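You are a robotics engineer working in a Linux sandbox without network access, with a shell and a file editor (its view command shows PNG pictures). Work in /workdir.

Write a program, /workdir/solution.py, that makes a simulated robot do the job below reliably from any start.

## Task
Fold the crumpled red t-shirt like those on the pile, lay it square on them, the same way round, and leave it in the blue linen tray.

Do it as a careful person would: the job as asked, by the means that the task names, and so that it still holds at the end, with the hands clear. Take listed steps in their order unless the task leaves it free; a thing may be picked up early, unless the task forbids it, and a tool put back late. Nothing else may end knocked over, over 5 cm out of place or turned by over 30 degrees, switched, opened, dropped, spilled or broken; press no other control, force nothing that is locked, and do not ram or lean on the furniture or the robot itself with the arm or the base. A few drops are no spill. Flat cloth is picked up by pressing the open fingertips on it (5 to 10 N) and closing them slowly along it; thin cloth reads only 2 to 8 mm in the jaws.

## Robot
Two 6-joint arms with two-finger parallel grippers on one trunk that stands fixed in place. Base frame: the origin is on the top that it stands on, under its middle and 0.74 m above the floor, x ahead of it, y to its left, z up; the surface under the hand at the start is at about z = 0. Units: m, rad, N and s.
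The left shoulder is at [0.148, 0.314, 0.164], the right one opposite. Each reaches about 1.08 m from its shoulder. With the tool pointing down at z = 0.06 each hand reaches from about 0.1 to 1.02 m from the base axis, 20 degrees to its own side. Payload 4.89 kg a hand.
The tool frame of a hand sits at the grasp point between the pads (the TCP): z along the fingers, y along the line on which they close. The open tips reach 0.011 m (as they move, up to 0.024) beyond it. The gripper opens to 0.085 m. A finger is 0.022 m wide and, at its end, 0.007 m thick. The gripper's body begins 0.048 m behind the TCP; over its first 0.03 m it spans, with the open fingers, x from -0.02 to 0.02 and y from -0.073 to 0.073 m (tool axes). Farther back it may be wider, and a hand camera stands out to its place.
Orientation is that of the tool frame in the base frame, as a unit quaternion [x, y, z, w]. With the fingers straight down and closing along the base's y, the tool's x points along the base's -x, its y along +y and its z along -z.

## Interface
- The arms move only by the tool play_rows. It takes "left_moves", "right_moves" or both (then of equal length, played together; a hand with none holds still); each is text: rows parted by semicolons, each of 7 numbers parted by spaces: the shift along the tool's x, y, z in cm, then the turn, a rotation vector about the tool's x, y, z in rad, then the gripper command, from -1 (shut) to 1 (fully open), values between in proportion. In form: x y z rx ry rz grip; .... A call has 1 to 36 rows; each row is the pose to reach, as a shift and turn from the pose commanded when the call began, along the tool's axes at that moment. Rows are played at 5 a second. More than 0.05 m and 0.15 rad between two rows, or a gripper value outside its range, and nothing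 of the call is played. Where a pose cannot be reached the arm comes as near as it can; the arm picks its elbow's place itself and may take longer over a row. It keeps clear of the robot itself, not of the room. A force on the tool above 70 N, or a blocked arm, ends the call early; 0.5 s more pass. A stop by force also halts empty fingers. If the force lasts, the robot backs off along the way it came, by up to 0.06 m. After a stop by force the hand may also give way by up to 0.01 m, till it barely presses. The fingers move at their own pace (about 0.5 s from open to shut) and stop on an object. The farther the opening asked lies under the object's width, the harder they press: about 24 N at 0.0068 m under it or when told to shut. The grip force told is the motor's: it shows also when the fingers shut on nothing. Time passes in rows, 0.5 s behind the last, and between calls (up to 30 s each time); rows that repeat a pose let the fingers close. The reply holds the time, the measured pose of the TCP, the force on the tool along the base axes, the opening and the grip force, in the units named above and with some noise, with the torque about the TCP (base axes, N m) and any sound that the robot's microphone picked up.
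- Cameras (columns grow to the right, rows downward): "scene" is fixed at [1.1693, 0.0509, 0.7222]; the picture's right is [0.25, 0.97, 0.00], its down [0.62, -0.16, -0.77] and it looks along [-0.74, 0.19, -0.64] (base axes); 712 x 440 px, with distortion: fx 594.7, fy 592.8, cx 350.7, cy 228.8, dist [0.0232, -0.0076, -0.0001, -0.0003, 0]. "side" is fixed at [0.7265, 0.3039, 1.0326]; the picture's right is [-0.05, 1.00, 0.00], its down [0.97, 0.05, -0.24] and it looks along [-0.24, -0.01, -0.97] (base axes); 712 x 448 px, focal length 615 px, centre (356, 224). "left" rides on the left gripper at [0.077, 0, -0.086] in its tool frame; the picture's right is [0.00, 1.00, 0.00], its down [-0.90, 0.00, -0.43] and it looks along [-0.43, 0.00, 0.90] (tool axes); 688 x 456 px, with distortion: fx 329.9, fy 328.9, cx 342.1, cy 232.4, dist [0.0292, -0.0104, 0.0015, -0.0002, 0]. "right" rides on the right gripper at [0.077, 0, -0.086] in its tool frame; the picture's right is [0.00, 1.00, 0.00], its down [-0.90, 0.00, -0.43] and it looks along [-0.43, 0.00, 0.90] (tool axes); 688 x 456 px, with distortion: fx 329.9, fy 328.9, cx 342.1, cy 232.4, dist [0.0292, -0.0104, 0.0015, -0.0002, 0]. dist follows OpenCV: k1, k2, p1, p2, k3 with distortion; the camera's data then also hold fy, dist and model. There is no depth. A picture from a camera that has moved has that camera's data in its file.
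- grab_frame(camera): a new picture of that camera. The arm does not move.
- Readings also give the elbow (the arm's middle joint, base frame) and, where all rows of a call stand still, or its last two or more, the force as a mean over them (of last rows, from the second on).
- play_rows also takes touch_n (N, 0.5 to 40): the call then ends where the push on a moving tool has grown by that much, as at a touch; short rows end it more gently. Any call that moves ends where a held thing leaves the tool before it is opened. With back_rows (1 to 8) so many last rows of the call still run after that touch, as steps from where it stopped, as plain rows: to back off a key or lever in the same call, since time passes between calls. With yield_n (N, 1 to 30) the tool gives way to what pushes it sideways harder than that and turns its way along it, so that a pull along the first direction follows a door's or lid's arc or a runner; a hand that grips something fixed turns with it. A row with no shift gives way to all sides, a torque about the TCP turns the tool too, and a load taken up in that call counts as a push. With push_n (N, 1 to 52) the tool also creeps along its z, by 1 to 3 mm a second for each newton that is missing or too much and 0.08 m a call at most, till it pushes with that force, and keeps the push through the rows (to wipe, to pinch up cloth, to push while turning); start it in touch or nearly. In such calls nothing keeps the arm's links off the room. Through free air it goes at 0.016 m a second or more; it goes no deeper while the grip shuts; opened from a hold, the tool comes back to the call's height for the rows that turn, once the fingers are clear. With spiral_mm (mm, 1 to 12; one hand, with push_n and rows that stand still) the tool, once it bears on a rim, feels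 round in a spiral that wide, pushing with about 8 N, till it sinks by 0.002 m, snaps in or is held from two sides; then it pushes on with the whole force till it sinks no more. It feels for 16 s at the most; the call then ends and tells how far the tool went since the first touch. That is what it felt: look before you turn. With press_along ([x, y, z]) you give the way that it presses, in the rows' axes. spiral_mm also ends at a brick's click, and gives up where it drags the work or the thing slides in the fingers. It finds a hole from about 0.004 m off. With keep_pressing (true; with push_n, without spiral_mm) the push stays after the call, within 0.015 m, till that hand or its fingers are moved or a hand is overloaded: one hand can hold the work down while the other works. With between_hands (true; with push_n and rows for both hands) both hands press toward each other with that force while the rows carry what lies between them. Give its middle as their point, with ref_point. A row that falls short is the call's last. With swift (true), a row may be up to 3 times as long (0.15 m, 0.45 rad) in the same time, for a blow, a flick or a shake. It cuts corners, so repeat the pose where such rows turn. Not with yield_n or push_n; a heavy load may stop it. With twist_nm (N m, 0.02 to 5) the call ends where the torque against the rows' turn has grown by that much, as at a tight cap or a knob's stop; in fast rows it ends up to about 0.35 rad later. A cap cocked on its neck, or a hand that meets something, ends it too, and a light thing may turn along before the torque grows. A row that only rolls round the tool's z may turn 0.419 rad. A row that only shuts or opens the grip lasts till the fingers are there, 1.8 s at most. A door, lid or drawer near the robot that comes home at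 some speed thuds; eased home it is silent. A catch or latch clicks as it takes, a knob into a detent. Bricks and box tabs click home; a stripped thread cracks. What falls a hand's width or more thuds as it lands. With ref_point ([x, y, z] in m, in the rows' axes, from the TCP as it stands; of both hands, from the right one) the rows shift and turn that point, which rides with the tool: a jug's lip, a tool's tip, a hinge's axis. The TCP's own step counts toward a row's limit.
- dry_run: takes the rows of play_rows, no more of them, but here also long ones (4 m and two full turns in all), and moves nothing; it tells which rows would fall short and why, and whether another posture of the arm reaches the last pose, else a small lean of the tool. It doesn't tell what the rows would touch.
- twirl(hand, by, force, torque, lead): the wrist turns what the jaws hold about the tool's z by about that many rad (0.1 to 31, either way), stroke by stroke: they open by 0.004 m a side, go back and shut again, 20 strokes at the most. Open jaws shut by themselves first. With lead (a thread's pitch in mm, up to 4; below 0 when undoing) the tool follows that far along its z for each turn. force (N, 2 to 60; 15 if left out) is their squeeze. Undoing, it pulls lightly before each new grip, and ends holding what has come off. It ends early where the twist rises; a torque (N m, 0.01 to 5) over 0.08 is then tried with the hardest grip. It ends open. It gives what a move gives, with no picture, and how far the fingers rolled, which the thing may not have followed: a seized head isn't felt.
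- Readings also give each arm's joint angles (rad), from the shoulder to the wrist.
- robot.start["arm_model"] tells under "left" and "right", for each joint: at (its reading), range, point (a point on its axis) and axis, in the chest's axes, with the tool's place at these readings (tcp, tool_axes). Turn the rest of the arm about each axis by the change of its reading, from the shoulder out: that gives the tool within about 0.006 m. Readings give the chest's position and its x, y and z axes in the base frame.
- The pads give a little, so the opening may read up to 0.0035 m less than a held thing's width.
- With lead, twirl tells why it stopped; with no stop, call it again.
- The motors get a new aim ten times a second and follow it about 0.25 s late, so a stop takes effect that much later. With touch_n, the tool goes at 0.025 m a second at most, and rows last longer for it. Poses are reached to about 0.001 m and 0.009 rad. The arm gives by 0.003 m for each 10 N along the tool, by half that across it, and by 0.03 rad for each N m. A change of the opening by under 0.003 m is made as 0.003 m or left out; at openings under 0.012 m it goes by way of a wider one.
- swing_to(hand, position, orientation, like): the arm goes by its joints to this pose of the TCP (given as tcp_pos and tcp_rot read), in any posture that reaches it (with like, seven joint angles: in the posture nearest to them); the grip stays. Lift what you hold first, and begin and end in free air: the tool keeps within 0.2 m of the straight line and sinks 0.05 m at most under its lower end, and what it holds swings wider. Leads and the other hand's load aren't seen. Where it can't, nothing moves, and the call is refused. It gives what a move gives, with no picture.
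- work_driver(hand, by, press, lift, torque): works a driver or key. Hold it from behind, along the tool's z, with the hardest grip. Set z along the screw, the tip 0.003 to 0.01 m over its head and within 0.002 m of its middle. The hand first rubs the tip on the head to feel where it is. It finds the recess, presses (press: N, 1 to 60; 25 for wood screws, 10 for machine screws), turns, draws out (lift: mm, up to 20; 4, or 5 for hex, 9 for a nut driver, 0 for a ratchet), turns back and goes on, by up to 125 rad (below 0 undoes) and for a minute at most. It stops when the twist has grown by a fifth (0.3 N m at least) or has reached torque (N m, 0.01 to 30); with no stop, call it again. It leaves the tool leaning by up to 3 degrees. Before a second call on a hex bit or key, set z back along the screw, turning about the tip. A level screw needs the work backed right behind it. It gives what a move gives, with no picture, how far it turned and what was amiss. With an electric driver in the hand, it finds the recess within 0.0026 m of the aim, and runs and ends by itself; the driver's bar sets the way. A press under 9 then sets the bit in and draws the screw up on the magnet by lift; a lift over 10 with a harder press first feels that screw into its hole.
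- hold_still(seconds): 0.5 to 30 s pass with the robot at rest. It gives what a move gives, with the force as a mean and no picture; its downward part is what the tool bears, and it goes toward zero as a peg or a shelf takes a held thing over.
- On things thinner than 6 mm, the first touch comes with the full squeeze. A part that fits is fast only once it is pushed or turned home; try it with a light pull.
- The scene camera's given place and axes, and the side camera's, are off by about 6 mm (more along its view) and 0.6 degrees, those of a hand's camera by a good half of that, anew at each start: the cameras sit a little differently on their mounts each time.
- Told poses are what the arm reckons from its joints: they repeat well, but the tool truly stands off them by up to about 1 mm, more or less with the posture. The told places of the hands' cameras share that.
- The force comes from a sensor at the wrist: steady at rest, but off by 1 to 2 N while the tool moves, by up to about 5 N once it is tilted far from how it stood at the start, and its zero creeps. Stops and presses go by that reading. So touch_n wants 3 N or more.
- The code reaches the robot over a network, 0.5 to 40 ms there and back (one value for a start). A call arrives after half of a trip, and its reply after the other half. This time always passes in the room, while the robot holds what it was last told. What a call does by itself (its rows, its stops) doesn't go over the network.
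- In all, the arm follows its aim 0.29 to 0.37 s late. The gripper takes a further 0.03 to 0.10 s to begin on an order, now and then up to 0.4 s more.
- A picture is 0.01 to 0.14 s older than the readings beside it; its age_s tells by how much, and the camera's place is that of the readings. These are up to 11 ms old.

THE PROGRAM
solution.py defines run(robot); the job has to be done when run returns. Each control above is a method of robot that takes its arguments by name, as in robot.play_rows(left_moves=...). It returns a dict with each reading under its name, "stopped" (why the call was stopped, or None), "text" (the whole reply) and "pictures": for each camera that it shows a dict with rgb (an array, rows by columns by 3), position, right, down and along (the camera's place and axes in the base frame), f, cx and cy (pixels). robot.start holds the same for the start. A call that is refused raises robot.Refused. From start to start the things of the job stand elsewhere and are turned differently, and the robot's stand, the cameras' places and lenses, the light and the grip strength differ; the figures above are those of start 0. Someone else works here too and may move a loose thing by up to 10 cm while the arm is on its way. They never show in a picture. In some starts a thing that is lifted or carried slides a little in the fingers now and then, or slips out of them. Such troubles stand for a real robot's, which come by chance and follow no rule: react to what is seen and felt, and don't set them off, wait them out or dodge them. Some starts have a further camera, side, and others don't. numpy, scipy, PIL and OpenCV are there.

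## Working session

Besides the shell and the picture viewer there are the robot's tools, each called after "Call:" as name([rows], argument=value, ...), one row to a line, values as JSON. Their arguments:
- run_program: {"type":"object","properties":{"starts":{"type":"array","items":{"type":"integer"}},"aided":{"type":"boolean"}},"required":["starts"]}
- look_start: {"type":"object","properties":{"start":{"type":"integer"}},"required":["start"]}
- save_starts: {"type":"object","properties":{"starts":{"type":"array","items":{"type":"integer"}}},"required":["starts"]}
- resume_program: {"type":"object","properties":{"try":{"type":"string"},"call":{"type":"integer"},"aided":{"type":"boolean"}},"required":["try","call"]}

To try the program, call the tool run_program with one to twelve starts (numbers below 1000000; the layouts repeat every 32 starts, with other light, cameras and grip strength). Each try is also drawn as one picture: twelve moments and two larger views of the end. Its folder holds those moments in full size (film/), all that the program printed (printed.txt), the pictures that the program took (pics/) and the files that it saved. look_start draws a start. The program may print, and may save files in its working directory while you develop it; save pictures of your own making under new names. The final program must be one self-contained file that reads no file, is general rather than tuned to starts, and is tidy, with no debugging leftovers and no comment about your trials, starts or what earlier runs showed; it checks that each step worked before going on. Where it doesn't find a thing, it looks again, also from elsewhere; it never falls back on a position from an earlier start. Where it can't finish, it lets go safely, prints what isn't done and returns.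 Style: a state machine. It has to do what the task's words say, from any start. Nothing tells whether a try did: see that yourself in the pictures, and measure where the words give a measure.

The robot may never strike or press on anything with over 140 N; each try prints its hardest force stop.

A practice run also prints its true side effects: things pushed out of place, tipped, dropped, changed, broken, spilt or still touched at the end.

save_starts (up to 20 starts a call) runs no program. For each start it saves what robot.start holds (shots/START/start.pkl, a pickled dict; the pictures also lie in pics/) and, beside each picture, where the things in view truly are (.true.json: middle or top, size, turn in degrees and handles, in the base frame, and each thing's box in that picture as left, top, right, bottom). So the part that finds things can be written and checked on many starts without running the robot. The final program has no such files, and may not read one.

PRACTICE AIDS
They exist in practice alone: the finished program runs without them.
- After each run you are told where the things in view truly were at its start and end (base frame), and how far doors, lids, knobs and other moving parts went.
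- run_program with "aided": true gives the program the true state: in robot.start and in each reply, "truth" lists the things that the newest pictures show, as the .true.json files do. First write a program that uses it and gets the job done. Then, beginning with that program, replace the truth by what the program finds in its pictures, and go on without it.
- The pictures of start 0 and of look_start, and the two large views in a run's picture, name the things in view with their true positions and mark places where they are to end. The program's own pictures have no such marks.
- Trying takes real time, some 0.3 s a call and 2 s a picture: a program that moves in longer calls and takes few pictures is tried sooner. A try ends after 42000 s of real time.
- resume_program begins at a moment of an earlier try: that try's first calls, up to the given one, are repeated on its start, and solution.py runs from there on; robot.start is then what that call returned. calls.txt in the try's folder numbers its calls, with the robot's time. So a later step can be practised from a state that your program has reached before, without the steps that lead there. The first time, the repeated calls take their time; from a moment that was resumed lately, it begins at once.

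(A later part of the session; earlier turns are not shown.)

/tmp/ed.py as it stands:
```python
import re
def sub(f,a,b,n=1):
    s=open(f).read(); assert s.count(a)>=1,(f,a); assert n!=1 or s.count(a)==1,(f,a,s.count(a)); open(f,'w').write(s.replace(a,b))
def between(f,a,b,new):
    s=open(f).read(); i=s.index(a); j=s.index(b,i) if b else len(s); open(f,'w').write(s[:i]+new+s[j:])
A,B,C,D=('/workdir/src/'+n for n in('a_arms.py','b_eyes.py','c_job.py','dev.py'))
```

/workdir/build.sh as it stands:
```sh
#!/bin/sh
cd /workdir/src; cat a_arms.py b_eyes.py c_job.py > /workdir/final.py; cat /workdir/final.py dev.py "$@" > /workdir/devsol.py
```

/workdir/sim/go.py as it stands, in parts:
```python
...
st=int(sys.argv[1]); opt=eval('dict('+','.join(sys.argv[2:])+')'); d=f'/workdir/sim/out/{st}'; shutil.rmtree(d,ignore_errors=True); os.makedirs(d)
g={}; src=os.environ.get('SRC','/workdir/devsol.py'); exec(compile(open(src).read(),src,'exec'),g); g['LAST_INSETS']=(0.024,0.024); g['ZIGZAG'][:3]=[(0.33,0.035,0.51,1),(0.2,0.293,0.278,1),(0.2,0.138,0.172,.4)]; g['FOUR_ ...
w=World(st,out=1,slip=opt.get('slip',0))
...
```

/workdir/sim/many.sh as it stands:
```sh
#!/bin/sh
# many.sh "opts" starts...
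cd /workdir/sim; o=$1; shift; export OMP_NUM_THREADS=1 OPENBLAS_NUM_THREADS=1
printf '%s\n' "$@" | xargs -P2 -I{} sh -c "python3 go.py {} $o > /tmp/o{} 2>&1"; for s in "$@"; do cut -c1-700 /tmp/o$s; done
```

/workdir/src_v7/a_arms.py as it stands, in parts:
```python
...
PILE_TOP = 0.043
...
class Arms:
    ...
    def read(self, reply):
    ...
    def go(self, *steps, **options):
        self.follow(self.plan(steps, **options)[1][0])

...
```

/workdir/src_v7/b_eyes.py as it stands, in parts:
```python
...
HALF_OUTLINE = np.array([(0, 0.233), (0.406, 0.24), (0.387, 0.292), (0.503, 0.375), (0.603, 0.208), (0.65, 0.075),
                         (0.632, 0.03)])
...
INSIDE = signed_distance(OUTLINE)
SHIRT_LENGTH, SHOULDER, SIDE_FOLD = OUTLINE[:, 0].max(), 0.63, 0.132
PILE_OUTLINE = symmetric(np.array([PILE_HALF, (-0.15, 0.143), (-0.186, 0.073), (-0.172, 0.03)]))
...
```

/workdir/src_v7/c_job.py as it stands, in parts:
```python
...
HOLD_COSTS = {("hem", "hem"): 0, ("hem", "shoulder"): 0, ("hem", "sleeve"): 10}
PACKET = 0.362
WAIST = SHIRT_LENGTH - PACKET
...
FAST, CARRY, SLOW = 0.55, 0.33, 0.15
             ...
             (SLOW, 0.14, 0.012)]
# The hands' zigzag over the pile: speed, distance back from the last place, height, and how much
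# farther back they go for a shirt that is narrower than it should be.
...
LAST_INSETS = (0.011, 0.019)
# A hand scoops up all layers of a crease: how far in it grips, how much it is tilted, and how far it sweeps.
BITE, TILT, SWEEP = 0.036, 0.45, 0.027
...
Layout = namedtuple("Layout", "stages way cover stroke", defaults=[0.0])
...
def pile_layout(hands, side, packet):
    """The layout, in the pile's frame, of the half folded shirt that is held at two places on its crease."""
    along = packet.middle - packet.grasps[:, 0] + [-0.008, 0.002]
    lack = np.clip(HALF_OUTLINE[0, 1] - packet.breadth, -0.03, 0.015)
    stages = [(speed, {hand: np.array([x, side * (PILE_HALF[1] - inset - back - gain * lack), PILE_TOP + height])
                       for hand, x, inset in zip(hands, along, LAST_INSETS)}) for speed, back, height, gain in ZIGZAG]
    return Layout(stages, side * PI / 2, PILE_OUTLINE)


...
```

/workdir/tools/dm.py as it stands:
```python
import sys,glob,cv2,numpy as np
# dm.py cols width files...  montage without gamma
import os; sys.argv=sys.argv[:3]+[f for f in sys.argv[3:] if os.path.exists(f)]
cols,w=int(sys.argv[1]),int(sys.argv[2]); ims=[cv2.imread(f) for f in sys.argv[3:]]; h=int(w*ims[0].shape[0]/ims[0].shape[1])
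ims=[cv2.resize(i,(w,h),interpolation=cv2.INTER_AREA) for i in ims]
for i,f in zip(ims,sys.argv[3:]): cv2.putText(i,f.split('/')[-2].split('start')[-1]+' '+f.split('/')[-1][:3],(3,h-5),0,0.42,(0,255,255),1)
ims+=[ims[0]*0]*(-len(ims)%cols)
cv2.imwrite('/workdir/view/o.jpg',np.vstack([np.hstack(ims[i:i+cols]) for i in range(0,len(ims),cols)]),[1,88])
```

```bash
cd /workdir; cat src/a_arms.py
```

```text
"""Fold the crumpled red t-shirt and lay it square on the pile in the linen tray.

The shirt is spread by holding it at two corners and drawing it over the table until it lies flat
on its face. One side is folded in and the hem is brought up to the shoulders. Lifted by the folded
side, it is then let down on the pile in a zigzag that tucks the other side under. Every state
begins with a look, and whatever goes wrong leads back to spreading.
"""
import copy
import itertools
import math
import time
from collections import namedtuple
from contextlib import suppress
from functools import partial

import cv2
import numpy as np
from scipy.optimize import minimize
from scipy.spatial.transform import Rotation

PI = math.pi


class Trouble(Exception):
    """A step did not do what it should."""


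class Unseen(Trouble):
    """A thing is not in the pictures."""


class NoWay(Trouble):
    """The arms cannot make a move."""


# ---------------------------------------------------------------- plane geometry

def unit(angle):
    return np.stack([np.cos(angle), np.sin(angle)], -1)


def bearing(vector):
    return np.arctan2(vector[..., 1], vector[..., 0])


def length(vector):
    return np.linalg.norm(vector, axis=-1)


def wrap(angle, middle=0.0):
    return (angle - middle + PI) % (2 * PI) - PI + middle


class Frame:
    """A place and heading on the table, or an array of them."""

    def __init__(self, origin, angle):
        self.origin, self.angle = np.asarray(origin, float), angle
        self.x, self.y = unit(angle), unit(angle + PI / 2)

    def world(self, points):
        points = np.asarray(points, float)
        return self.origin + points[..., :1] * self.x + points[..., 1:2] * self.y

    def local(self, points):
        offset = np.asarray(points, float)[..., :2] - self.origin
        return np.stack([(offset * self.x).sum(-1), (offset * self.y).sum(-1)], -1)

    def moved(self, shift):
        return Frame(self.world(shift), self.angle)


def outside_box(points, half):
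    """Signed distance from a box that is centred on the origin."""
    excess = np.abs(points) - half
    return length(np.maximum(excess, 0)) + np.minimum(excess.max(-1), 0)


# ---------------------------------------------------------------- the things of the job

TRAY_HALF = np.array([0.195, 0.16])
TRAY_RIM = 0.009
PILE_HALF = np.array([0.186, 0.143])
PILE_TOP = 0.043
COUNTER_TOP, CLUTTER_TOP = 0.125, 0.4


def off_robot(points):
    """How far points on the table are from the feet of the robot's mast and arms."""
    return np.min([length(points) - 0.05] + [length(points - base[:2]) - 0.08 for base in BASES.values()], 0)


class Room:
    """What the arms have to keep clear of. The tray's x points away from the collars."""

    def __init__(self, cameras):
        self.cameras = np.array(cameras).reshape(-1, 3)
        self.table = self.table_half = self.tray = None
        self.slack = 0.0

    def for_pushing(self):
        """The same room for a hand that has to touch the tray and come close to the counter."""
        room = copy.copy(self)
        room.tray, room.slack = None, 0.035
        return room

    def on_table(self, points):
        return -outside_box(self.table.local(points), self.table_half)

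    def off_tray(self, points):
        return outside_box(self.tray.local(points), TRAY_HALF)

    def off_counter(self, points):
        """How far points are from the table's left edge, where a counter adjoins."""
        return self.table_half[1] - self.table.local(points)[..., 1]

    def free(self, points):
        """How far points lie inside the bare part of the table."""
        return np.min([self.on_table(points), self.off_tray(points), off_robot(points)], 0)

    def clearance(self, centres, radii):
        x, y, z = np.moveaxis(centres, -1, 0)
        gaps = [z, np.hypot(x + 0.1 * z, y) - 0.045]
        gaps += [length(centres - camera) - 0.07 for camera in self.cameras]
        if self.tray is not None:
            gaps.append(np.hypot(np.maximum(self.off_tray(centres) + 0.012, 0), np.maximum(z - PILE_TOP, 0)))
        if self.table is not None:
            beside = self.off_counter(centres)
            gaps += [np.maximum(beside + self.slack, z - COUNTER_TOP), np.maximum(beside + 0.08, z - CLUTTER_TOP)]
        return np.min(gaps, 0) - radii


# ---------------------------------------------------------------- the arms

HANDS = ("left", "right")
OTHER = {"left": "right", "right": "left"}
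BASES = {"left": np.array([0.06, 0.42, 0.164]), "right": np.array([0.06, -0.42, 0.164])}
UP = np.array([0.0, 0.0, 1.0])
DOWN = Rotation.from_quat([0, 1, 0, 0])
FINGERTIP = 0.022
OPEN, WIDE, AJAR, NARROW, SHUT = 1.0, 0.4, 0.0, -0.45, -1.0

# A pose is the fingertips' place, the hand's heading, its lean along and across that, and the grip.
YAW, PITCH, ROLL, GRIP = 3, 4, 5, 6
ANY_LEAN = np.array([lean for lean in itertools.product(np.arange(-4, 5) * 0.3, repeat=2)
                     if math.hypot(*lean) < 1.3])
BOTH_TIPS_DOWN = np.array([(pitch, 0.0) for pitch in np.arange(-5, 6) * 0.2])

# An aim that rests has its lowest fingertip at the point's height, however the hand leans; a square one is not twisted.
Aim = namedtuple("Aim", "point yaw grip leans rests square", defaults=[ANY_LEAN, False, False])
Step = namedtuple("Step", "speed aims pause", defaults=[0.0])
Leg = namedtuple("Leg", "poses seconds")

GRIPPER = np.array([[0, 0, -0.07], [0, 0.045, -0.05], [0, -0.045, -0.05], [0.077, 0, -0.09],
                    [0, 0.02, -0.005], [0, -0.02, -0.005]])
RADII = np.repeat([0.075, 0.06, 0.065, 0.048, 0.046, 0.035, 0.028, 0.016], [2, 6, 2, 10, 6, 1, 3, 2])
MOVING = slice(5, -2)


def attitude(poses):
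    zero = np.zeros(len(poses))
    turn = Rotation.from_rotvec(np.c_[zero, zero, poses[:, YAW]])
    return turn * Rotation.from_rotvec(np.c_[poses[:, ROLL], -poses[:, PITCH], zero]) * DOWN


def fingertips(poses):
    """The two outer corners at the end of each finger, for each pose."""
    half = 0.007 + 0.02125 * (poses[:, GRIP] + 1)
    ahead = np.interp(poses[:, GRIP], [-1, 0, 0.4, 0.65, 1], [0.024, 0.022, 0.0186, 0.0158, 0.011]) - FINGERTIP
    corners = np.stack([np.c_[x + 0 * half, y * half, ahead] for y in (1, -1) for x in (0.011, -0.011)], 1)
    return poses[:, None, :3] + corners @ attitude(poses).as_matrix().transpose(0, 2, 1)


def raised(pose, rises):
    return pose + np.outer(rises, np.eye(7)[2])


def aimed(aim):
    """The poses that serve an aim, one for each of its leans."""
    count = len(aim.leans)
    poses = np.c_[np.tile([*aim.point, aim.yaw], (count, 1)), aim.leans, np.full(count, aim.grip)]
    if aim.rests:
        poses[:, 2] += aim.point[2] - fingertips(poses)[..., 2].min(1)
    return poses


def arm_shape(hand, poses):
    """Centres of the spheres that cover the arm, and its leeway at each of its limits (1 is ample)."""
    axes = attitude(poses).as_matrix()
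    along, base, inward = axes[:, :, 2], BASES[hand], 1 if hand == "right" else -1
    tcp = poses[:, :3] - FINGERTIP * along - base
    wrist = tcp - 0.242 * along
    radius = np.maximum(length(wrist[:, :2]), 0.134)
    azimuth = bearing(wrist) - inward * np.arcsin(0.1333 / radius)
    ahead = np.c_[unit(azimuth), 0 * azimuth]
    normal = np.cross(UP, ahead)
    link = np.cross(along, normal)
    spread = length(link)
    link /= spread[:, None] + 1e-9
    offset = inward * normal
    forearm = wrist - 0.0997 * link - 0.1333 * offset
    span = length(forearm)
    bend = np.arccos(np.clip((span ** 2 - 0.425 ** 2 - 0.3922 ** 2) / (2 * 0.425 * 0.3922), -1, 1))
    lift = (np.arctan2((forearm * ahead).sum(1), forearm[:, 2])
            - np.arctan2(0.3922 * np.sin(bend), 0.425 + 0.3922 * np.cos(bend)))
    elbow = 0.425 * (np.sin(lift)[:, None] * ahead + np.cos(lift)[:, None] * UP)
    roll = wrap(np.arctan2((axes[:, :, 1] * link).sum(1), -(axes[:, :, 0] * link).sum(1)), azimuth - poses[:, YAW])
    links = [(0 * offset - 0.1 * UP, 0 * offset, 2), (0.138 * offset, elbow + 0.138 * offset, 6),
             (elbow + 0.07 * offset, elbow, 2), (0.85 * elbow + 0.15 * forearm, forearm, 7),
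             (forearm + 0.045 * offset, forearm + 0.133 * offset, 3), (wrist - 0.05 * link, wrist, 2),
             (wrist + 0.04 * along, wrist + 0.15 * along, 4)]
    centres = [np.linspace(start, end, count, axis=1) for start, end, count in links]
    centres.append(tcp[:, None] + GRIPPER @ axes.transpose(0, 2, 1))
    centres = np.concatenate(centres, 1)
    itself = length(centres[:, -10:, None] - centres[:, None, :6]) - RADII[-10:, None] - RADII[:6]
    leeway = [(0.808 - span) / 0.04, (span - 0.17) / 0.08, (radius - 0.235) / 0.04, (spread - 0.3) / 0.2,
              (2.9 - np.abs(roll)) / 0.4, (itself.min((1, 2)) - 0.03) / 0.04]
    return centres + base, np.stack(leeway, 1)


def arm_gaps(left, right):
    """The least gap between every one of some shapes of the left arm and of the right one."""
    a, b = (shapes.reshape(-1, 3).astype(np.float32) for shapes in (left, right))
    distance = np.sqrt(np.maximum((a * a).sum(1)[:, None] + (b * b).sum(1) - 2 * a @ b.T, 0))
    distance = distance.reshape(len(left), len(RADII), len(right), len(RADII))
    return ((distance - RADII.astype(np.float32)).min(3) - RADII[:, None]).min(1)


def passable(rows, gap=0.005):
    """Whether the arms reach, and keep a gap between them, at each of some pairs of poses."""
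    shapes, leeways = zip(*(arm_shape(hand, rows[:, k]) for k, hand in enumerate(HANDS)))
    return np.diag(arm_gaps(*shapes)).min() > gap and min(leeway[:, 0].min() for leeway in leeways) > -0.15


def strain(leeway):
    return np.where(leeway < 0, np.inf, 2 * np.clip(1 - leeway, 0, 1) ** 2)


def cheapest(costs, changes):
    """Dynamic programming over a chain of choices; changes holds one matrix for each axis of a cost."""
    totals = [costs[0]]
    for cost, change in zip(costs[1:], changes):
        total = totals[-1]
        for matrix in change:
            total = (total[..., None] + matrix.reshape(len(matrix), *[1] * (total.ndim - 1), -1)).min(0)
        totals.append(total + cost)
    picks = [np.unravel_index(totals[-1].argmin(), totals[-1].shape)]
    for total, change in zip(totals[-2::-1], changes[::-1]):
        total = total + sum(np.ix_(*[matrix[:, k] for matrix, k in zip(change, picks[-1])]))
        picks.append(np.unravel_index(total.argmin(), total.shape))
    return totals[-1].min(), picks[::-1]


class Course:
    """The leans open to one hand along a chain of aims."""

    def __init__(self, hand, aims, room, extra):
        poses = [aimed(aim) for aim in aims]
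        stacked = np.vstack(poses)
        shapes, leeway = arm_shape(hand, stacked)
        gap = room.clearance(shapes[:, MOVING], RADII[MOVING]).min(1)
        cost = strain(leeway).sum(1) + 0.3 * strain(gap / 0.015) + 0.5 * length(stacked[:, PITCH:GRIP]) ** 2
        cost[0] = extra
        cuts = np.cumsum([len(p) for p in poses])[:-1]
        keep = [np.isfinite(c) for c in np.split(cost, cuts)]
        self.cost = np.inf
        if all(k.any() for k in keep):
            self.poses, self.shapes, self.costs = ([part[k] for part, k in zip(np.split(whole, cuts), keep)]
                                                   for whole in (stacked, shapes, cost))
            self.changes = [0.25 * length(a[:, None, PITCH:GRIP] - b[:, PITCH:GRIP]) ** 2
                            / (length(a[0, :3] - b[0, :3]) + 0.003) for a, b in zip(self.poses, self.poses[1:])]
            self.cost = cheapest(self.costs, [[c] for c in self.changes])[0]


class Arms:
    """Plans and plays moves of both hands."""

    def __init__(self, robot, room):
        self.robot, self.room = robot, room
        self.pose, self.holding = {}, set()
        self.read(robot.start)

    def read(self, reply):
        self.reply = reply
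        for hand in HANDS:
            turn = Rotation.from_quat(reply[hand + "_tcp_rot"])
            point = np.array(reply[hand + "_tcp_pos"]) + turn.apply(FINGERTIP * UP)
            _, _, z, w = (turn * DOWN.inv()).as_quat()
            last = self.pose.get(hand, [0, 0, 0, bearing(point - BASES[hand]), 0, 0, OPEN])
            yaw = wrap(2 * math.atan2(z, w), last[YAW])
            roll, pitch, _ = (Rotation.from_rotvec(-yaw * UP) * turn * DOWN.inv()).as_rotvec()
            self.pose[hand] = np.array([*point, yaw, -pitch, roll, last[GRIP]])

    def point(self, hand):
        return self.pose[hand][:3].copy()

    def gap(self, hand):
        return self.reply[hand + "_finger_gap"]

    def lowest(self, hand):
        return fingertips(self.pose[hand][None])[0, :, 2].min()

    def backward(self, hand, distance):
        return attitude(self.pose[hand][None]).apply(-distance * UP)[0]

    def here(self, hand, shift=(0, 0, 0), grip=None):
        pose = self.pose[hand]
        return Aim(pose[:3] + shift, pose[YAW], pose[GRIP] if grip is None else grip, pose[None, PITCH:GRIP])

    def plan(self, *legs, twists=(0.0,), period=PI, loose=(), room=None):
        """Chooses the leans for legs of steps and returns the cost and the legs to follow.

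        A hand that holds nothing, or is named as loose, may have one of the twists and any number of
        periods added to its yaws. The others keep the twist that they have toward their first aim.
        """
        steps = [step for leg in legs for step in leg]
        ends = {}
        for hand in HANDS:
            pose = self.pose[hand]
            ends[hand] = [Aim(pose[:3], pose[YAW], pose[GRIP], pose[None, PITCH:GRIP])]
            for step in steps:
                ends[hand].append(step.aims.get(hand, ends[hand][-1]))
        counts = [max(math.ceil(max(length(np.subtract(aims[k + 1].point, aims[k].point)) / 0.14,
                                    3 if k == 0 else abs(aims[k + 1].yaw - aims[k].yaw) / 0.6, 1))
                      for aims in ends.values()) for k in range(len(steps))]
        bound = self.holding - set(loose)
        options = [self.courses(hand, ends[hand], counts, twists, period, hand in bound, room or self.room)
                   for hand in HANDS]
        best = (np.inf,)
        for left, right in sorted(itertools.product(*options), key=lambda pair: pair[0].cost + pair[1].cost)[:12]:
            if left.cost + right.cost > best[0] - 1:
                break
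            costs = [a[:, None] + b + 2 * strain((arm_gaps(p, q) - 0.01) / 0.05) if k else a[:, None] + b
                     for k, (a, b, p, q) in enumerate(zip(left.costs, right.costs, left.shapes, right.shapes))]
            cost, picks = cheapest(costs, list(zip(left.changes, right.changes)))
            nodes = np.array([[p[i], q[j]] for p, q, (i, j) in zip(left.poses, right.poses, picks)])
            if cost < best[0] and passable((nodes[1:] + nodes[:-1]) / 2):
                best = cost, nodes
        if len(best) == 1:
            raise NoWay("the arms cannot make the move")
        return best[0], self.timed(best[1], legs, counts)

    @staticmethod
    def courses(hand, ends, counts, twists, period, bound, room):
        moved = [aim is not ends[0] for aim in ends]
        if not any(moved):
            turns = [(0.0, 0.0, 0.0)]
        else:
            first = ends[moved.index(True)]
            if bound:
                turns = [(ends[0].yaw - first.yaw, 0.0, 0.0)]
            else:
                middle = bearing(np.asarray(first.point) - BASES[hand])
                turns = [(turn, twist, 2 * abs(twist) + 0.3 * abs(first.yaw + twist + turn - ends[0].yaw))
                         for twist in twists for turn in np.arange(-4, 5) * period
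                         if abs(first.yaw + twist + turn - middle) < 3.2]
        found = []
        for turn, twist, extra in turns:
            turned = [aim._replace(yaw=aim.yaw + turn + twist * (not aim.square),
                                   leans=aim.leans * (-1) ** round(turn / PI)) if flag else aim
                      for aim, flag in zip(ends, moved)]
            chain = turned[:1]
            for a, b, count in zip(turned, turned[1:], counts):
                far = length(np.subtract(a.point, b.point)) > 0.06 or abs(a.yaw - b.yaw) > 0.3
                for share in np.arange(1, count) / count:
                    point, yaw = (np.multiply(p, 1 - share) + np.multiply(q, share) for p, q in zip(a[:2], b[:2]))
                    chain.append(Aim(point, yaw, b.grip, np.vstack([ANY_LEAN] * int(far) + [a.leans[:1], b.leans])))
                chain.append(b)
            found.append(Course(hand, chain, room, extra))
        return [course for course in found if course.cost < np.inf]

    @staticmethod
    def timed(nodes, legs, counts):
        done, counts, result = 0, iter(counts), []
        for leg in legs:
            poses, seconds = [nodes[done]], [0.0]
            for step in leg:
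                for _ in range(next(counts)):
                    done += 1
                    change = nodes[done] - poses[-1]
                    turn = length(change[:, YAW:GRIP]).max()
                    seconds.append(max(length(change[:, :3]).max() / step.speed, turn / 1.4, 0.01))
                    poses.append(nodes[done])
                if step.pause:
                    poses.append(poses[-1])
                    seconds.append(step.pause)
            result.append(Leg(np.array(poses), np.cumsum(seconds)))
        return result

    def follow(self, leg, **options):
        count = math.ceil(leg.seconds[-1] / 0.2)
        times = np.arange(1, count + 1) / count * leg.seconds[-1]
        nodes = np.array([[self.pose[hand] for hand in HANDS], *leg.poses[1:]]).reshape(len(leg.poses), -1)
        rows = np.array([np.interp(times, leg.seconds, column) for column in nodes.T]).T.reshape(count, 2, -1)
        shapes = [arm_shape(hand, rows[:, k])[0] for k, hand in enumerate(HANDS)]
        if np.diag(arm_gaps(*shapes)).min() < -0.005:
            raise NoWay("the arms would meet")
        for first in range(0, count, 36):
            stopped = self.play({hand: rows[first:first + 36, k] for k, hand in enumerate(HANDS)}, **options)
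            if stopped:
                return stopped
        if max(length(self.point(hand) - rows[-1, k, :3]) for k, hand in enumerate(HANDS)) > 0.02:
            raise Trouble("an arm fell short")
        return None

    def go(self, *steps, **options):
        self.follow(self.plan(steps, **options)[1][0])

    def play(self, rows, **options):
        """Plays rows of poses for some hands; returns why a touch ended them, if one did."""
        for hand, poses in rows.items():
            poses = np.vstack([self.pose[hand], poses])
            turns = attitude(poses)
            tcp = poses[:, :3] - turns.apply(FINGERTIP * UP)
            back = turns[0].inv()
            table = np.c_[100 * back.apply(tcp - tcp[0]), (back * turns).as_rotvec(), poses[:, GRIP].clip(-1, 1)]
            options[hand + "_moves"] = "; ".join(" ".join(f"{v:.4f}" for v in row) for row in table[1:])
            if length(np.diff(tcp, axis=0)).max() > 0.049 or (turns[:-1].inv() * turns[1:]).magnitude().max() > 0.145:
                options["swift"] = True
        try:
            reply = self.robot.play_rows(**options)
        except self.robot.Refused as refusal:
            raise NoWay(f"a move was refused: {refusal}") from refusal
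        for hand, poses in rows.items():
            self.pose[hand] = poses[-1]
        self.read(reply)
        lost = {hand for hand in self.holding if self.gap(hand) < 0.0012}
        self.holding -= lost
        if lost:
            raise Trouble("the cloth slipped out of the " + " and the ".join(sorted(lost)) + " hand")
        if reply["stopped"] and ("touch_n" not in options or "limit" in reply["stopped"]):
            raise Trouble(reply["stopped"])
        return reply["stopped"]

    def still(self, hand, grips, rises=0.0):
        """Rows that work a hand's fingers and at most draw it back a little."""
        poses = np.tile(self.pose[hand], (len(grips), 1))
        poses[:, GRIP] = grips
        poses[:, :3] += np.outer(rises, self.backward(hand, 1))
        return poses

    def closing(self, hand, inward, press):
        """Rows that shut a resting hand while its lowest fingertip goes on pressing, and then lift it a little.

        If the way into the cloth is given, the inner finger keeps its place and the outer one sweeps up to it.
        """
        grips = np.r_[np.linspace(self.pose[hand][GRIP], -0.6, 4 + int(self.pose[hand][GRIP] > 0.2) * 2), SHUT, SHUT]
        poses = self.still(hand, grips)
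        tips = fingertips(poses)
        if inward is not None:
            inner = tips[:, (tips[0, :, :2] @ inward).argmax()]
            poses[:, :2] += inner[0, :2] - inner[:, :2]
            poses[1:-1, GRIP] = grips[:-2]
        lowest = tips[..., 2].min(1)
        poses[:, 2] += lowest[0] - lowest + np.clip(0.0003 * (self.reply[hand + "_force"][2] - press), -0.002, 0.01)
        return np.vstack([poses, raised(poses[-1], [0.006, 0.014])])

    def pinch(self, hands, inward=None, press=7):
        """Closes fingers that rest on the cloth; those that catch nothing try again, feeling for the pressure."""
        self.play({hand: self.closing(hand, inward, press) for hand in hands})
        for again in (True, False):
            self.holding |= {hand for hand in hands if self.gap(hand) > 0.0014}
            hands = [hand for hand in hands if hand not in self.holding]
            if not hands:
                return
            if again:
                self.play({hand: self.still(hand, [AJAR] * 4, [0, 0, -0.008, -0.013]) for hand in hands})
                self.play({hand: self.still(hand, [AJAR] * 3 + [SHUT]) for hand in hands}, push_n=7)
        raise Trouble("a pinch caught no cloth")

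    def release(self, hands=HANDS):
        """Opens the fingers, and draws those that are low clear."""
        self.holding -= set(hands)
        rises = np.array([0, 0.004, 0.03, 0.07, 0.11])
        self.play({hand: self.still(hand, [AJAR] * 5, rises * (self.point(hand)[2] < 0.2)) for hand in hands})
```

```bash
cd /workdir; python3 - <<'E'
exec(open('/tmp/ed.py').read())
sub(B,"0.63, 0.132","0.63, 0.128")
sub(C,"PACKET = 0.362","PACKET = 0.366")
between(C,"# The hands' zigzag","# A hand scoops",'''# The hands' zigzag over the pile: speed, distance back from the last place, distance toward the collar, and height.
ZIGZAG = [(CARRY, 0.061, 0.008, 0.51), (0.2, 0.319, 0.008, 0.298), (0.2, 0.152, 0.004, 0.18), (0.2, 0.033, 0, 0.067),
          (0.1, 0, 0, 0.018)]
# How much farther out than on the table the hands end: the one at the shoulder, and the one at the waist.
LAST_OUTSETS = (0.028, 0.012)
''')
between(C,"    along = packet.middle","    return Layout(stages, side",'''    ends = np.c_[packet.middle - packet.grasps[:, 0] + [-0.005, 0.002], side * packet.grasps[:, 1] + LAST_OUTSETS]
    lack = np.clip(HALF_OUTLINE[0, 1] - packet.breadth, -0.03, 0.015) / 2
    stages = [(speed, {hand: np.array([x - up, side * (y - back - lack * min(height / 0.3, 1)), PILE_TOP + height])
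                       for hand, (x, y) in zip(hands, ends)}) for speed, back, up, height in ZIGZAG]
''')
sub('/workdir/sim/go.py',"g['LAST_INSETS']=(0.024,0.024); g['ZIGZAG'][:3]=[(0.33,0.035,0.51,1),(0.2,0.293,0.278,1),(0.2,0.138,0.172,.4)]; ","")
E
./build.sh; time sim/many.sh "states=11 max_miss=2 every=9 'flat=(0.5,-0.06,-100,-1)'" 1 2;  time sim/many.sh "states=26 max_miss=3 every=5 'flat2=(0.46,0.078,-135,-1)'" 4 9 23 28 29
```

```text
1 29s t=77 (np.False_, 'tray 0.303 edges(near far right left) [-3.6 -1.5  3.1 -0.2] fill 0.91 neck [-0.11  -0.028  0.054] up True top 0.081') []
   survey make_room assess spread draw_flat assess fold_side fold_hem measure fetch_tray drape
2 41s t=80 (np.False_, 'tray 0.272 edges(near far right left) [-0.1 -1.7  2.9 -0.2] fill 0.90 neck [-0.164 -0.004  0.016] up True top 0.082') [(57.1, 'HIT box2 left -0.000 at [0.58 0.52 0.02]')]
   survey make_room assess spread draw_flat assess fold_side fold_hem measure fetch_tray drape
4 103s t=153 (np.False_, 'tray 0.360 edges(near far right left) [-57.4  48.7  32.9  -7.7] fill 0.17 neck [ 0.65  -0.016  0.061] up True top 0.292') []
   survey make_room assess spread draw_flat fold_hem measure fetch_tray [fetch_tray: the arms cannot take the shirt to the pile] recover make_room assess pull_out trail take_far_end lay_open assess spread draw_flat fold_hem measure fetch_tray [fetch_tray: the arms cannot take the shirt to the pile] recover make_room assess pull_out trail
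9 56s t=105 (np.False_, 'tray 0.005 edges(near far right left) [-0.8  4.5 -0.4  2.1] fill 0.78 neck [-0.083  0.044  0.056] up True top 0.097') [(66.8, 'HIT box4 left -0.002 at [0.69 0.46 0.02]'), (69.3, 'HIT box2 left -0.000 at [0.64 0.41 0.02]')]
   survey make_room assess spread draw_flat fold_hem measure fetch_tray drape check finish
23 54s t=111 (np.False_, 'tray 0.008 edges(near far right left) [-7.9 -0.1  1.6  3.8] fill 0.80 neck [-0.099  0.086  0.045] up True top 0.091') []
   survey make_room assess spread draw_flat fold_hem measure fetch_tray drape check finish
28 134s t=164 (np.False_, 'tray 0.350 edges(near far right left) [-50.4  42.5  42.8  -8. ] fill 0.26 neck [ 0.564 -0.111  0.024] up True top 0.284') []
   survey make_room assess spread draw_flat fold_hem measure fetch_tray [fetch_tray: the arms cannot take the shirt to the pile] recover make_room assess pull_out trail take_far_end trail take_far_end lay_open assess spread draw_flat fold_hem spread pull_out trail take_far_end trail
29 75s t=110 (np.False_, 'tray 0.359 edges(near far right left) [-54.8  44.8  30.8   2.7] fill 0.20 neck [ 0.491 -0.012  0.015] up False top 0.284') []
   survey make_room assess spread draw_flat fold_hem measure fetch_tray [fetch_tray: the arms cannot take the shirt to the pile] recover make_room assess pull_out trail take_far_end trail take_far_end [take_far_end: the arms cannot make the move] recover trail take_far_end [take_far_end: the arms cannot make the move] recover trail take_far_end [take_far_end: the arms cannot make the move]
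real	0m42.504s
user	1m10.460s
sys	0m1.499s

real	3m59.151s
user	6m54.102s
sys	0m7.500s
```

```bash
cd /workdir; cat tools/replay.py; cat tools/why.py | head -40; for s in 4 28 29 9; do grep -v "play\|edge" sim/out/$s/log.txt | sed -n '1,/TROUBLE\|STATE drape/p' | cut -c1-150 | tail -22; done; python3 tools/dm.py 4 480 sim/out/{4,28,29,9}/d0[3-6]*.jpg
```

```text
import sys,pickle,numpy as np,math
from scipy.spatial.transform import Rotation as R
sys.path.insert(0,'/workdir/tools'); from rooms import load
np.set_printoptions(precision=3,suppress=True,linewidth=200)
H=('left','right')
class Stub:
    class Refused(Exception): pass
    def __init__(s,g,S,st,taut):
        s.g=g; s.taut=taut; s.start=pickle.load(open(f'/workdir/shots/{st%32}/start.pkl','rb')); s.calls=[]
        s.R={h:g['attitude'](S['pose'][h][None])[0] for h in H}; s.p={h:S['at'][3*k:3*k+3] for k,h in enumerate(H)}; s.gr={h:S['pose'][h][6] for h in H}; s.start.update(s.reply())
    def reply(s,stop=None):
        o=dict(stopped=stop,text='')
        for h in H: o[h+'_tcp_pos']=s.p[h].tolist(); o[h+'_tcp_rot']=s.R[h].as_quat().tolist(); o[h+'_finger_gap']=max(0.003,(s.gr[h]+1)*0.0425); o[h+'_force']=[0,0,0]
        return o
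    def play_rows(s,**k):
        P={};Q={}
        for h in H:
            if h+'_moves' in k:
                r=np.array([[float(x) for x in l.split()] for l in k[h+'_moves'].split(';')]); P[h]=s.p[h]+s.R[h].apply(r[:,:3]/100); Q[h]=s.R[h]*R.from_rotvec(r[:,3:6]); s.gr[h]=r[-1,6]
        n=-1; stop=None
        if 'touch_n' in k and len(P)==2:
            d=np.linalg.norm(P['left']-P['right'],axis=1)
            if d.max()>s.taut: n=int(np.argmax(d>s.taut)); stop='touch'
        s.calls.append((P,Q,k))
        for h in P: s.p[h]=P[h][n]; s.R[h]=Q[h][n]
        return s.reply(stop)
def restore(g,f,st,taut=9):
    S=pickle.load(open(f,'rb')); r=Stub(g,S,st,taut); job=g['Job'](r)
    F=lambda v:g['Frame'](*v[1:]) if isinstance(v,tuple) and len(v)==3 and isinstance(v[0],str) and v[0]=='F' else v
    job.__dict__.update({k:F(v) for k,v in S['job'].items()}); job.room.__dict__.update({k:F(v) for k,v in S['room'].items()})
    job.packet=job.packet and g['Packet'](*job.packet); job.arms.pose=S['pose']; job.arms.holding=S['holding']; job.arms.read(r.start)
    if S['cloth']: job.cloth=g['Cloth'].__new__(g['Cloth']); job.cloth.__dict__.update(S['cloth']); job.cloth.evidence=1.0*job.cloth.mask-job.cloth.clear
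    return job,r,S
if __name__=='__main__':
    g=load(); ns={}; exec(open('/workdir/exp/base.py').read(),ns)
    job,r,S=restore(g,sys.argv[1],int(sys.argv[2]),float(sys.argv[3])); getattr(job,S['state'])()
    P,Q,k=r.calls[int(sys.argv[4])]; print([a for a in k if 'moves' not in a])
    for i in range(len(P['left'])):
        t={h:P[h][i]+Q[h][i].apply([0,0,0.022]) for h in H}; q={h:ns['arm'](h,P[h][i],Q[h][i])[2] for h in H}
        print(i+1,P['left'][i],P['right'][i],f"{np.linalg.norm(t['left']-t['right']):.3f}",' | '.join(' '.join(f'{v:5.2f}' for v in q[h].values()) for h in H))
    print(list(q['left']))
import sys,pickle,numpy as np; sys.path.insert(0,'/workdir/tools'); from rooms import *
def restore(g,f,st):
    S=pickle.load(open(f,'rb')); job=job_for(g,st); Frame=g['Frame']
    F=lambda v:Frame(*v[1:]) if isinstance(v,tuple) and v[:1]==('F',) else v
    job.__dict__.update({k:F(v) for k,v in S['job'].items()}); job.room.__dict__.update({k:F(v) for k,v in S['room'].items()}); job.arms.pose=S['pose']; job.arms.holding=S['holding']
    if S['cloth']: job.cloth=g['Cloth'].__new__(g['Cloth']); job.cloth.__dict__.update(S['cloth']); job.cloth.evidence=1.0*job.cloth.mask-job.cloth.clear
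    return job
def why(g,legs,room):
    for hand in g['HANDS']:
        for turn in(0,np.pi,-np.pi):
            out=[]
            for leg in legs:
                for st in leg:
                    if hand not in st.aims: continue
                    a=st.aims[hand]; a=a._replace(yaw=a.yaw+turn,leans=a.leans*(-1)**round(turn/np.pi)); P=g['aimed'](a); sh,lee=g['arm_shape'](hand,P); gap=room.clearance(sh[:,g['MOVING']],g['RADII'][g['MOVING']]).min(1)
                    L=np.c_[lee,gap/0.015]; k=L.min(1).argmax(); out.append('.' if L[k].min()>0 else 'SfRwTiC'[L[k].argmin()])
                out.append('|')
            print('  ',hand,round(turn,1),''.join(out))
   17s t= 21.2 #20   cloth area 0.265 hidden 0.0000 up True letters True at [0.434, 0.119]
   17s t= 21.2 #20   match (0.699,0.315,225.1) iou 0.965
   17s t= 21.2 #20   align (0.700,0.320,225.4) mm [-1, -1, -1, -1, -1, -1, -1, -1, -1, 3, 3, 2, 3, 3, 3, 3, 2, 3, 5, 3, 3, 3, 3, 2, 3, 3, 8, 6, 8, 9, 
   18s t= 21.2 #20 STATE spread
   19s t= 24.1 #21     PIN left [[21, -162], [21, -136], [41, -170], [39, -149], [43, -124]]
   19s t= 24.1 #21     PIN right [[619, -164], [596, -171], [598, -152], [596, -130]]
   20s t= 29.9 #23 STATE draw_flat
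   22s t= 37.6 #26 STATE fold_hem
   23s t= 40.1 #29   cloth area 0.198 hidden 0.0014 up False letters False at [0.296, -0.025]
   24s t= 41.0 #32   cloth area 0.199 hidden 0.0000 up False letters False at [0.292, -0.028]
   24s t= 41.0 #32   match (0.365,0.278,-113.6) iou 0.867
   24s t= 41.0 #32   squared (0.419,0.290,-119.2) side -1
   24s t= 43.5 #33     PIN left [[99, -160], [99, -139], [101, -66], [120, -173], [119, -151], [121, -129], [119, -102], [138, -166], [139, -136], [13
   24s t= 43.5 #33     PIN right [[0, 210], [20, 206], [38, 198], [41, 217]]
   26s t= 50.2 #36 STATE measure
   27s t= 52.5 #39   cloth area 0.120 hidden 0.0007 up False letters False at [0.235, -0.125]
   28s t= 53.6 #42   cloth area 0.118 hidden 0.0000 up False letters False at [0.237, -0.126]
   28s t= 53.6 #42   match (0.391,0.300,-116.2) iou 0.908
   28s t= 53.6 #42   squared (0.402,0.304,-118.0) side -1
   28s t= 53.6 #42 STATE fetch_tray
   28s t= 55.3 #44   tray (0.297,0.572,319.6) seen 0.99
   53s t= 55.3 #44 TROUBLE fetch_tray: the arms cannot take the shirt to the pile
   15s t= 20.5 #17   cloth area 0.262 hidden 0.0021 up True letters True at [0.44, 0.115]
   15s t= 21.4 #20   cloth area 0.267 hidden 0.0000 up True letters True at [0.443, 0.123]
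   16s t= 21.4 #20   match (0.710,0.316,224.3) iou 0.984
   16s t= 21.4 #20   align (0.712,0.314,223.6) mm [-1, -1, -1, -1, -1, -1, -1, -1, -1, 2, 3, 3, 6, 5, 3, 6, 5, 4, 3, 3, 2, 3, 3, 3, 5, 7, 5, 4, 3, 3, 
   16s t= 21.4 #20 STATE spread
   18s t= 24.3 #21     PIN left [[21, -162], [21, -136]]
   18s t= 24.3 #21     PIN right [[619, -164], [598, -152], [596, -130]]
   19s t= 30.1 #23 STATE draw_flat
   21s t= 37.8 #26 STATE fold_hem
   22s t= 40.3 #29   cloth area 0.204 hidden 0.0008 up False letters False at [0.319, -0.008]
   22s t= 41.2 #32   cloth area 0.203 hidden 0.0000 up False letters False at [0.315, -0.009]
   22s t= 41.2 #32   match (0.413,0.295,-117.0) iou 0.895
   22s t= 41.2 #32   squared (0.445,0.297,-120.9) side -1
   23s t= 43.7 #33     PIN left [[81, -171], [96, -186], [99, -160], [99, -139], [119, -198], [120, -173], [119, -151], [121, -129], [139, -136]]
   23s t= 43.7 #33     PIN right [[0, 210], [20, 206], [38, 198], [41, 217]]
   25s t= 50.4 #36 STATE measure
   26s t= 52.7 #39   cloth area 0.124 hidden 0.0002 up False letters False at [0.259, -0.105]
   26s t= 52.7 #39   match (0.433,0.310,-118.3) iou 0.920
   26s t= 52.7 #39   squared (0.442,0.311,-119.7) side -1
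   26s t= 52.7 #39 STATE fetch_tray
   26s t= 54.4 #41   tray (0.322,0.584,138.8) seen 0.99
   88s t= 54.4 #41 TROUBLE fetch_tray: the arms cannot take the shirt to the pile
   16s t= 19.8 #20   cloth area 0.253 hidden 0.0000 up True letters True at [0.431, 0.13]
   16s t= 19.8 #20   match (0.704,0.319,225.0) iou 0.988
   16s t= 19.8 #20   align (0.712,0.315,222.6) mm [-1, -1, -1, -1, -1, -1, -1, -1, -1, 5, 3, 9, 2, 3, 9, 3, 3, 3, 10, 4, 3, 3, 3, 5, 6, 9, 17, 14, 13,
   16s t= 19.8 #20 STATE spread
   18s t= 22.7 #21     PIN left [[21, -136], [18, -116]]
   18s t= 22.7 #21     PIN right [[598, -152], [596, -130], [595, -104], [619, -111]]
   19s t= 28.3 #23 STATE draw_flat
   21s t= 36.0 #26 STATE fold_hem
   22s t= 38.5 #29   cloth area 0.205 hidden 0.0013 up False letters False at [0.278, 0.0]
   22s t= 39.4 #32   cloth area 0.205 hidden 0.0000 up False letters False at [0.277, -0.001]
   22s t= 39.4 #32   match (0.377,0.312,-117.3) iou 0.902
   22s t= 39.4 #32   squared (0.427,0.308,-123.2) side -1
   23s t= 41.9 #33     PIN left [[59, -184], [58, -162], [62, -114], [62, -93], [62, -69], [82, -194], [81, -171], [78, -127], [80, -106], [78, -81], 
   23s t= 41.9 #33     PIN right [[0, 210], [20, 206], [38, 198], [41, 217]]
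   25s t= 48.6 #36 STATE measure
   26s t= 50.9 #39   cloth area 0.125 hidden 0.0010 up False letters False at [0.211, -0.097]
   26s t= 52.0 #42   cloth area 0.123 hidden 0.0000 up False letters False at [0.212, -0.099]
   27s t= 52.0 #42   match (0.386,0.322,-117.8) iou 0.895
   27s t= 52.0 #42   squared (0.414,0.311,-120.6) side -1
   27s t= 52.0 #42 STATE fetch_tray
   27s t= 53.7 #44   tray (0.300,0.569,312.2) seen 0.99
   46s t= 53.7 #44 TROUBLE fetch_tray: the arms cannot take the shirt to the pile
   18s t= 22.3 #21     PIN left [[21, -162], [21, -136], [18, -116], [39, -149]]
   18s t= 22.3 #21     PIN right [[619, -164], [596, -171], [598, -152], [596, -130]]
   19s t= 28.1 #23 STATE draw_flat
   21s t= 35.8 #26 STATE fold_hem
   21s t= 38.3 #29   cloth area 0.212 hidden 0.0011 up False letters False at [0.308, -0.002]
   22s t= 39.2 #32   cloth area 0.210 hidden 0.0000 up False letters False at [0.306, -0.003]
   22s t= 39.2 #32   match (0.423,0.296,-119.7) iou 0.918
   22s t= 39.2 #32   squared (0.438,0.298,-121.4) side -1
   23s t= 41.9 #33     PIN left [[0, -163], [0, -140], [0, -116], [0, -93], [0, -70], [21, -162], [21, -136], [18, -116], [20, -73], [41, -170], [39, 
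   23s t= 41.9 #33     PIN right [[20, 206], [38, 198], [41, 217], [59, 208]]
   25s t= 48.8 #36 STATE measure
   26s t= 50.9 #39   cloth area 0.121 hidden 0.0001 up False letters False at [0.239, -0.107]
   26s t= 50.9 #39   match (0.419,0.311,-118.9) iou 0.919
   26s t= 50.9 #39   squared (0.430,0.317,-120.2) side -1
   26s t= 50.9 #39 STATE fetch_tray
   27s t= 52.6 #41   tray (0.314,0.590,317.2) seen 0.99
   32s t= 53.3 #43   tray (0.315,0.590,137.2) seen 0.99
   37s t= 64.2 #48   tray (0.561,0.348,-42.8) seen 0.99
   37s t= 64.9 #50   tray (0.562,0.347,137.2) seen 0.99
   38s t= 73.9 #55   tray (0.465,0.234,137.2) seen 0.99
   39s t= 73.9 #55   pile (0.467,0.236,317.3)
   39s t= 73.9 #55 STATE drape
```

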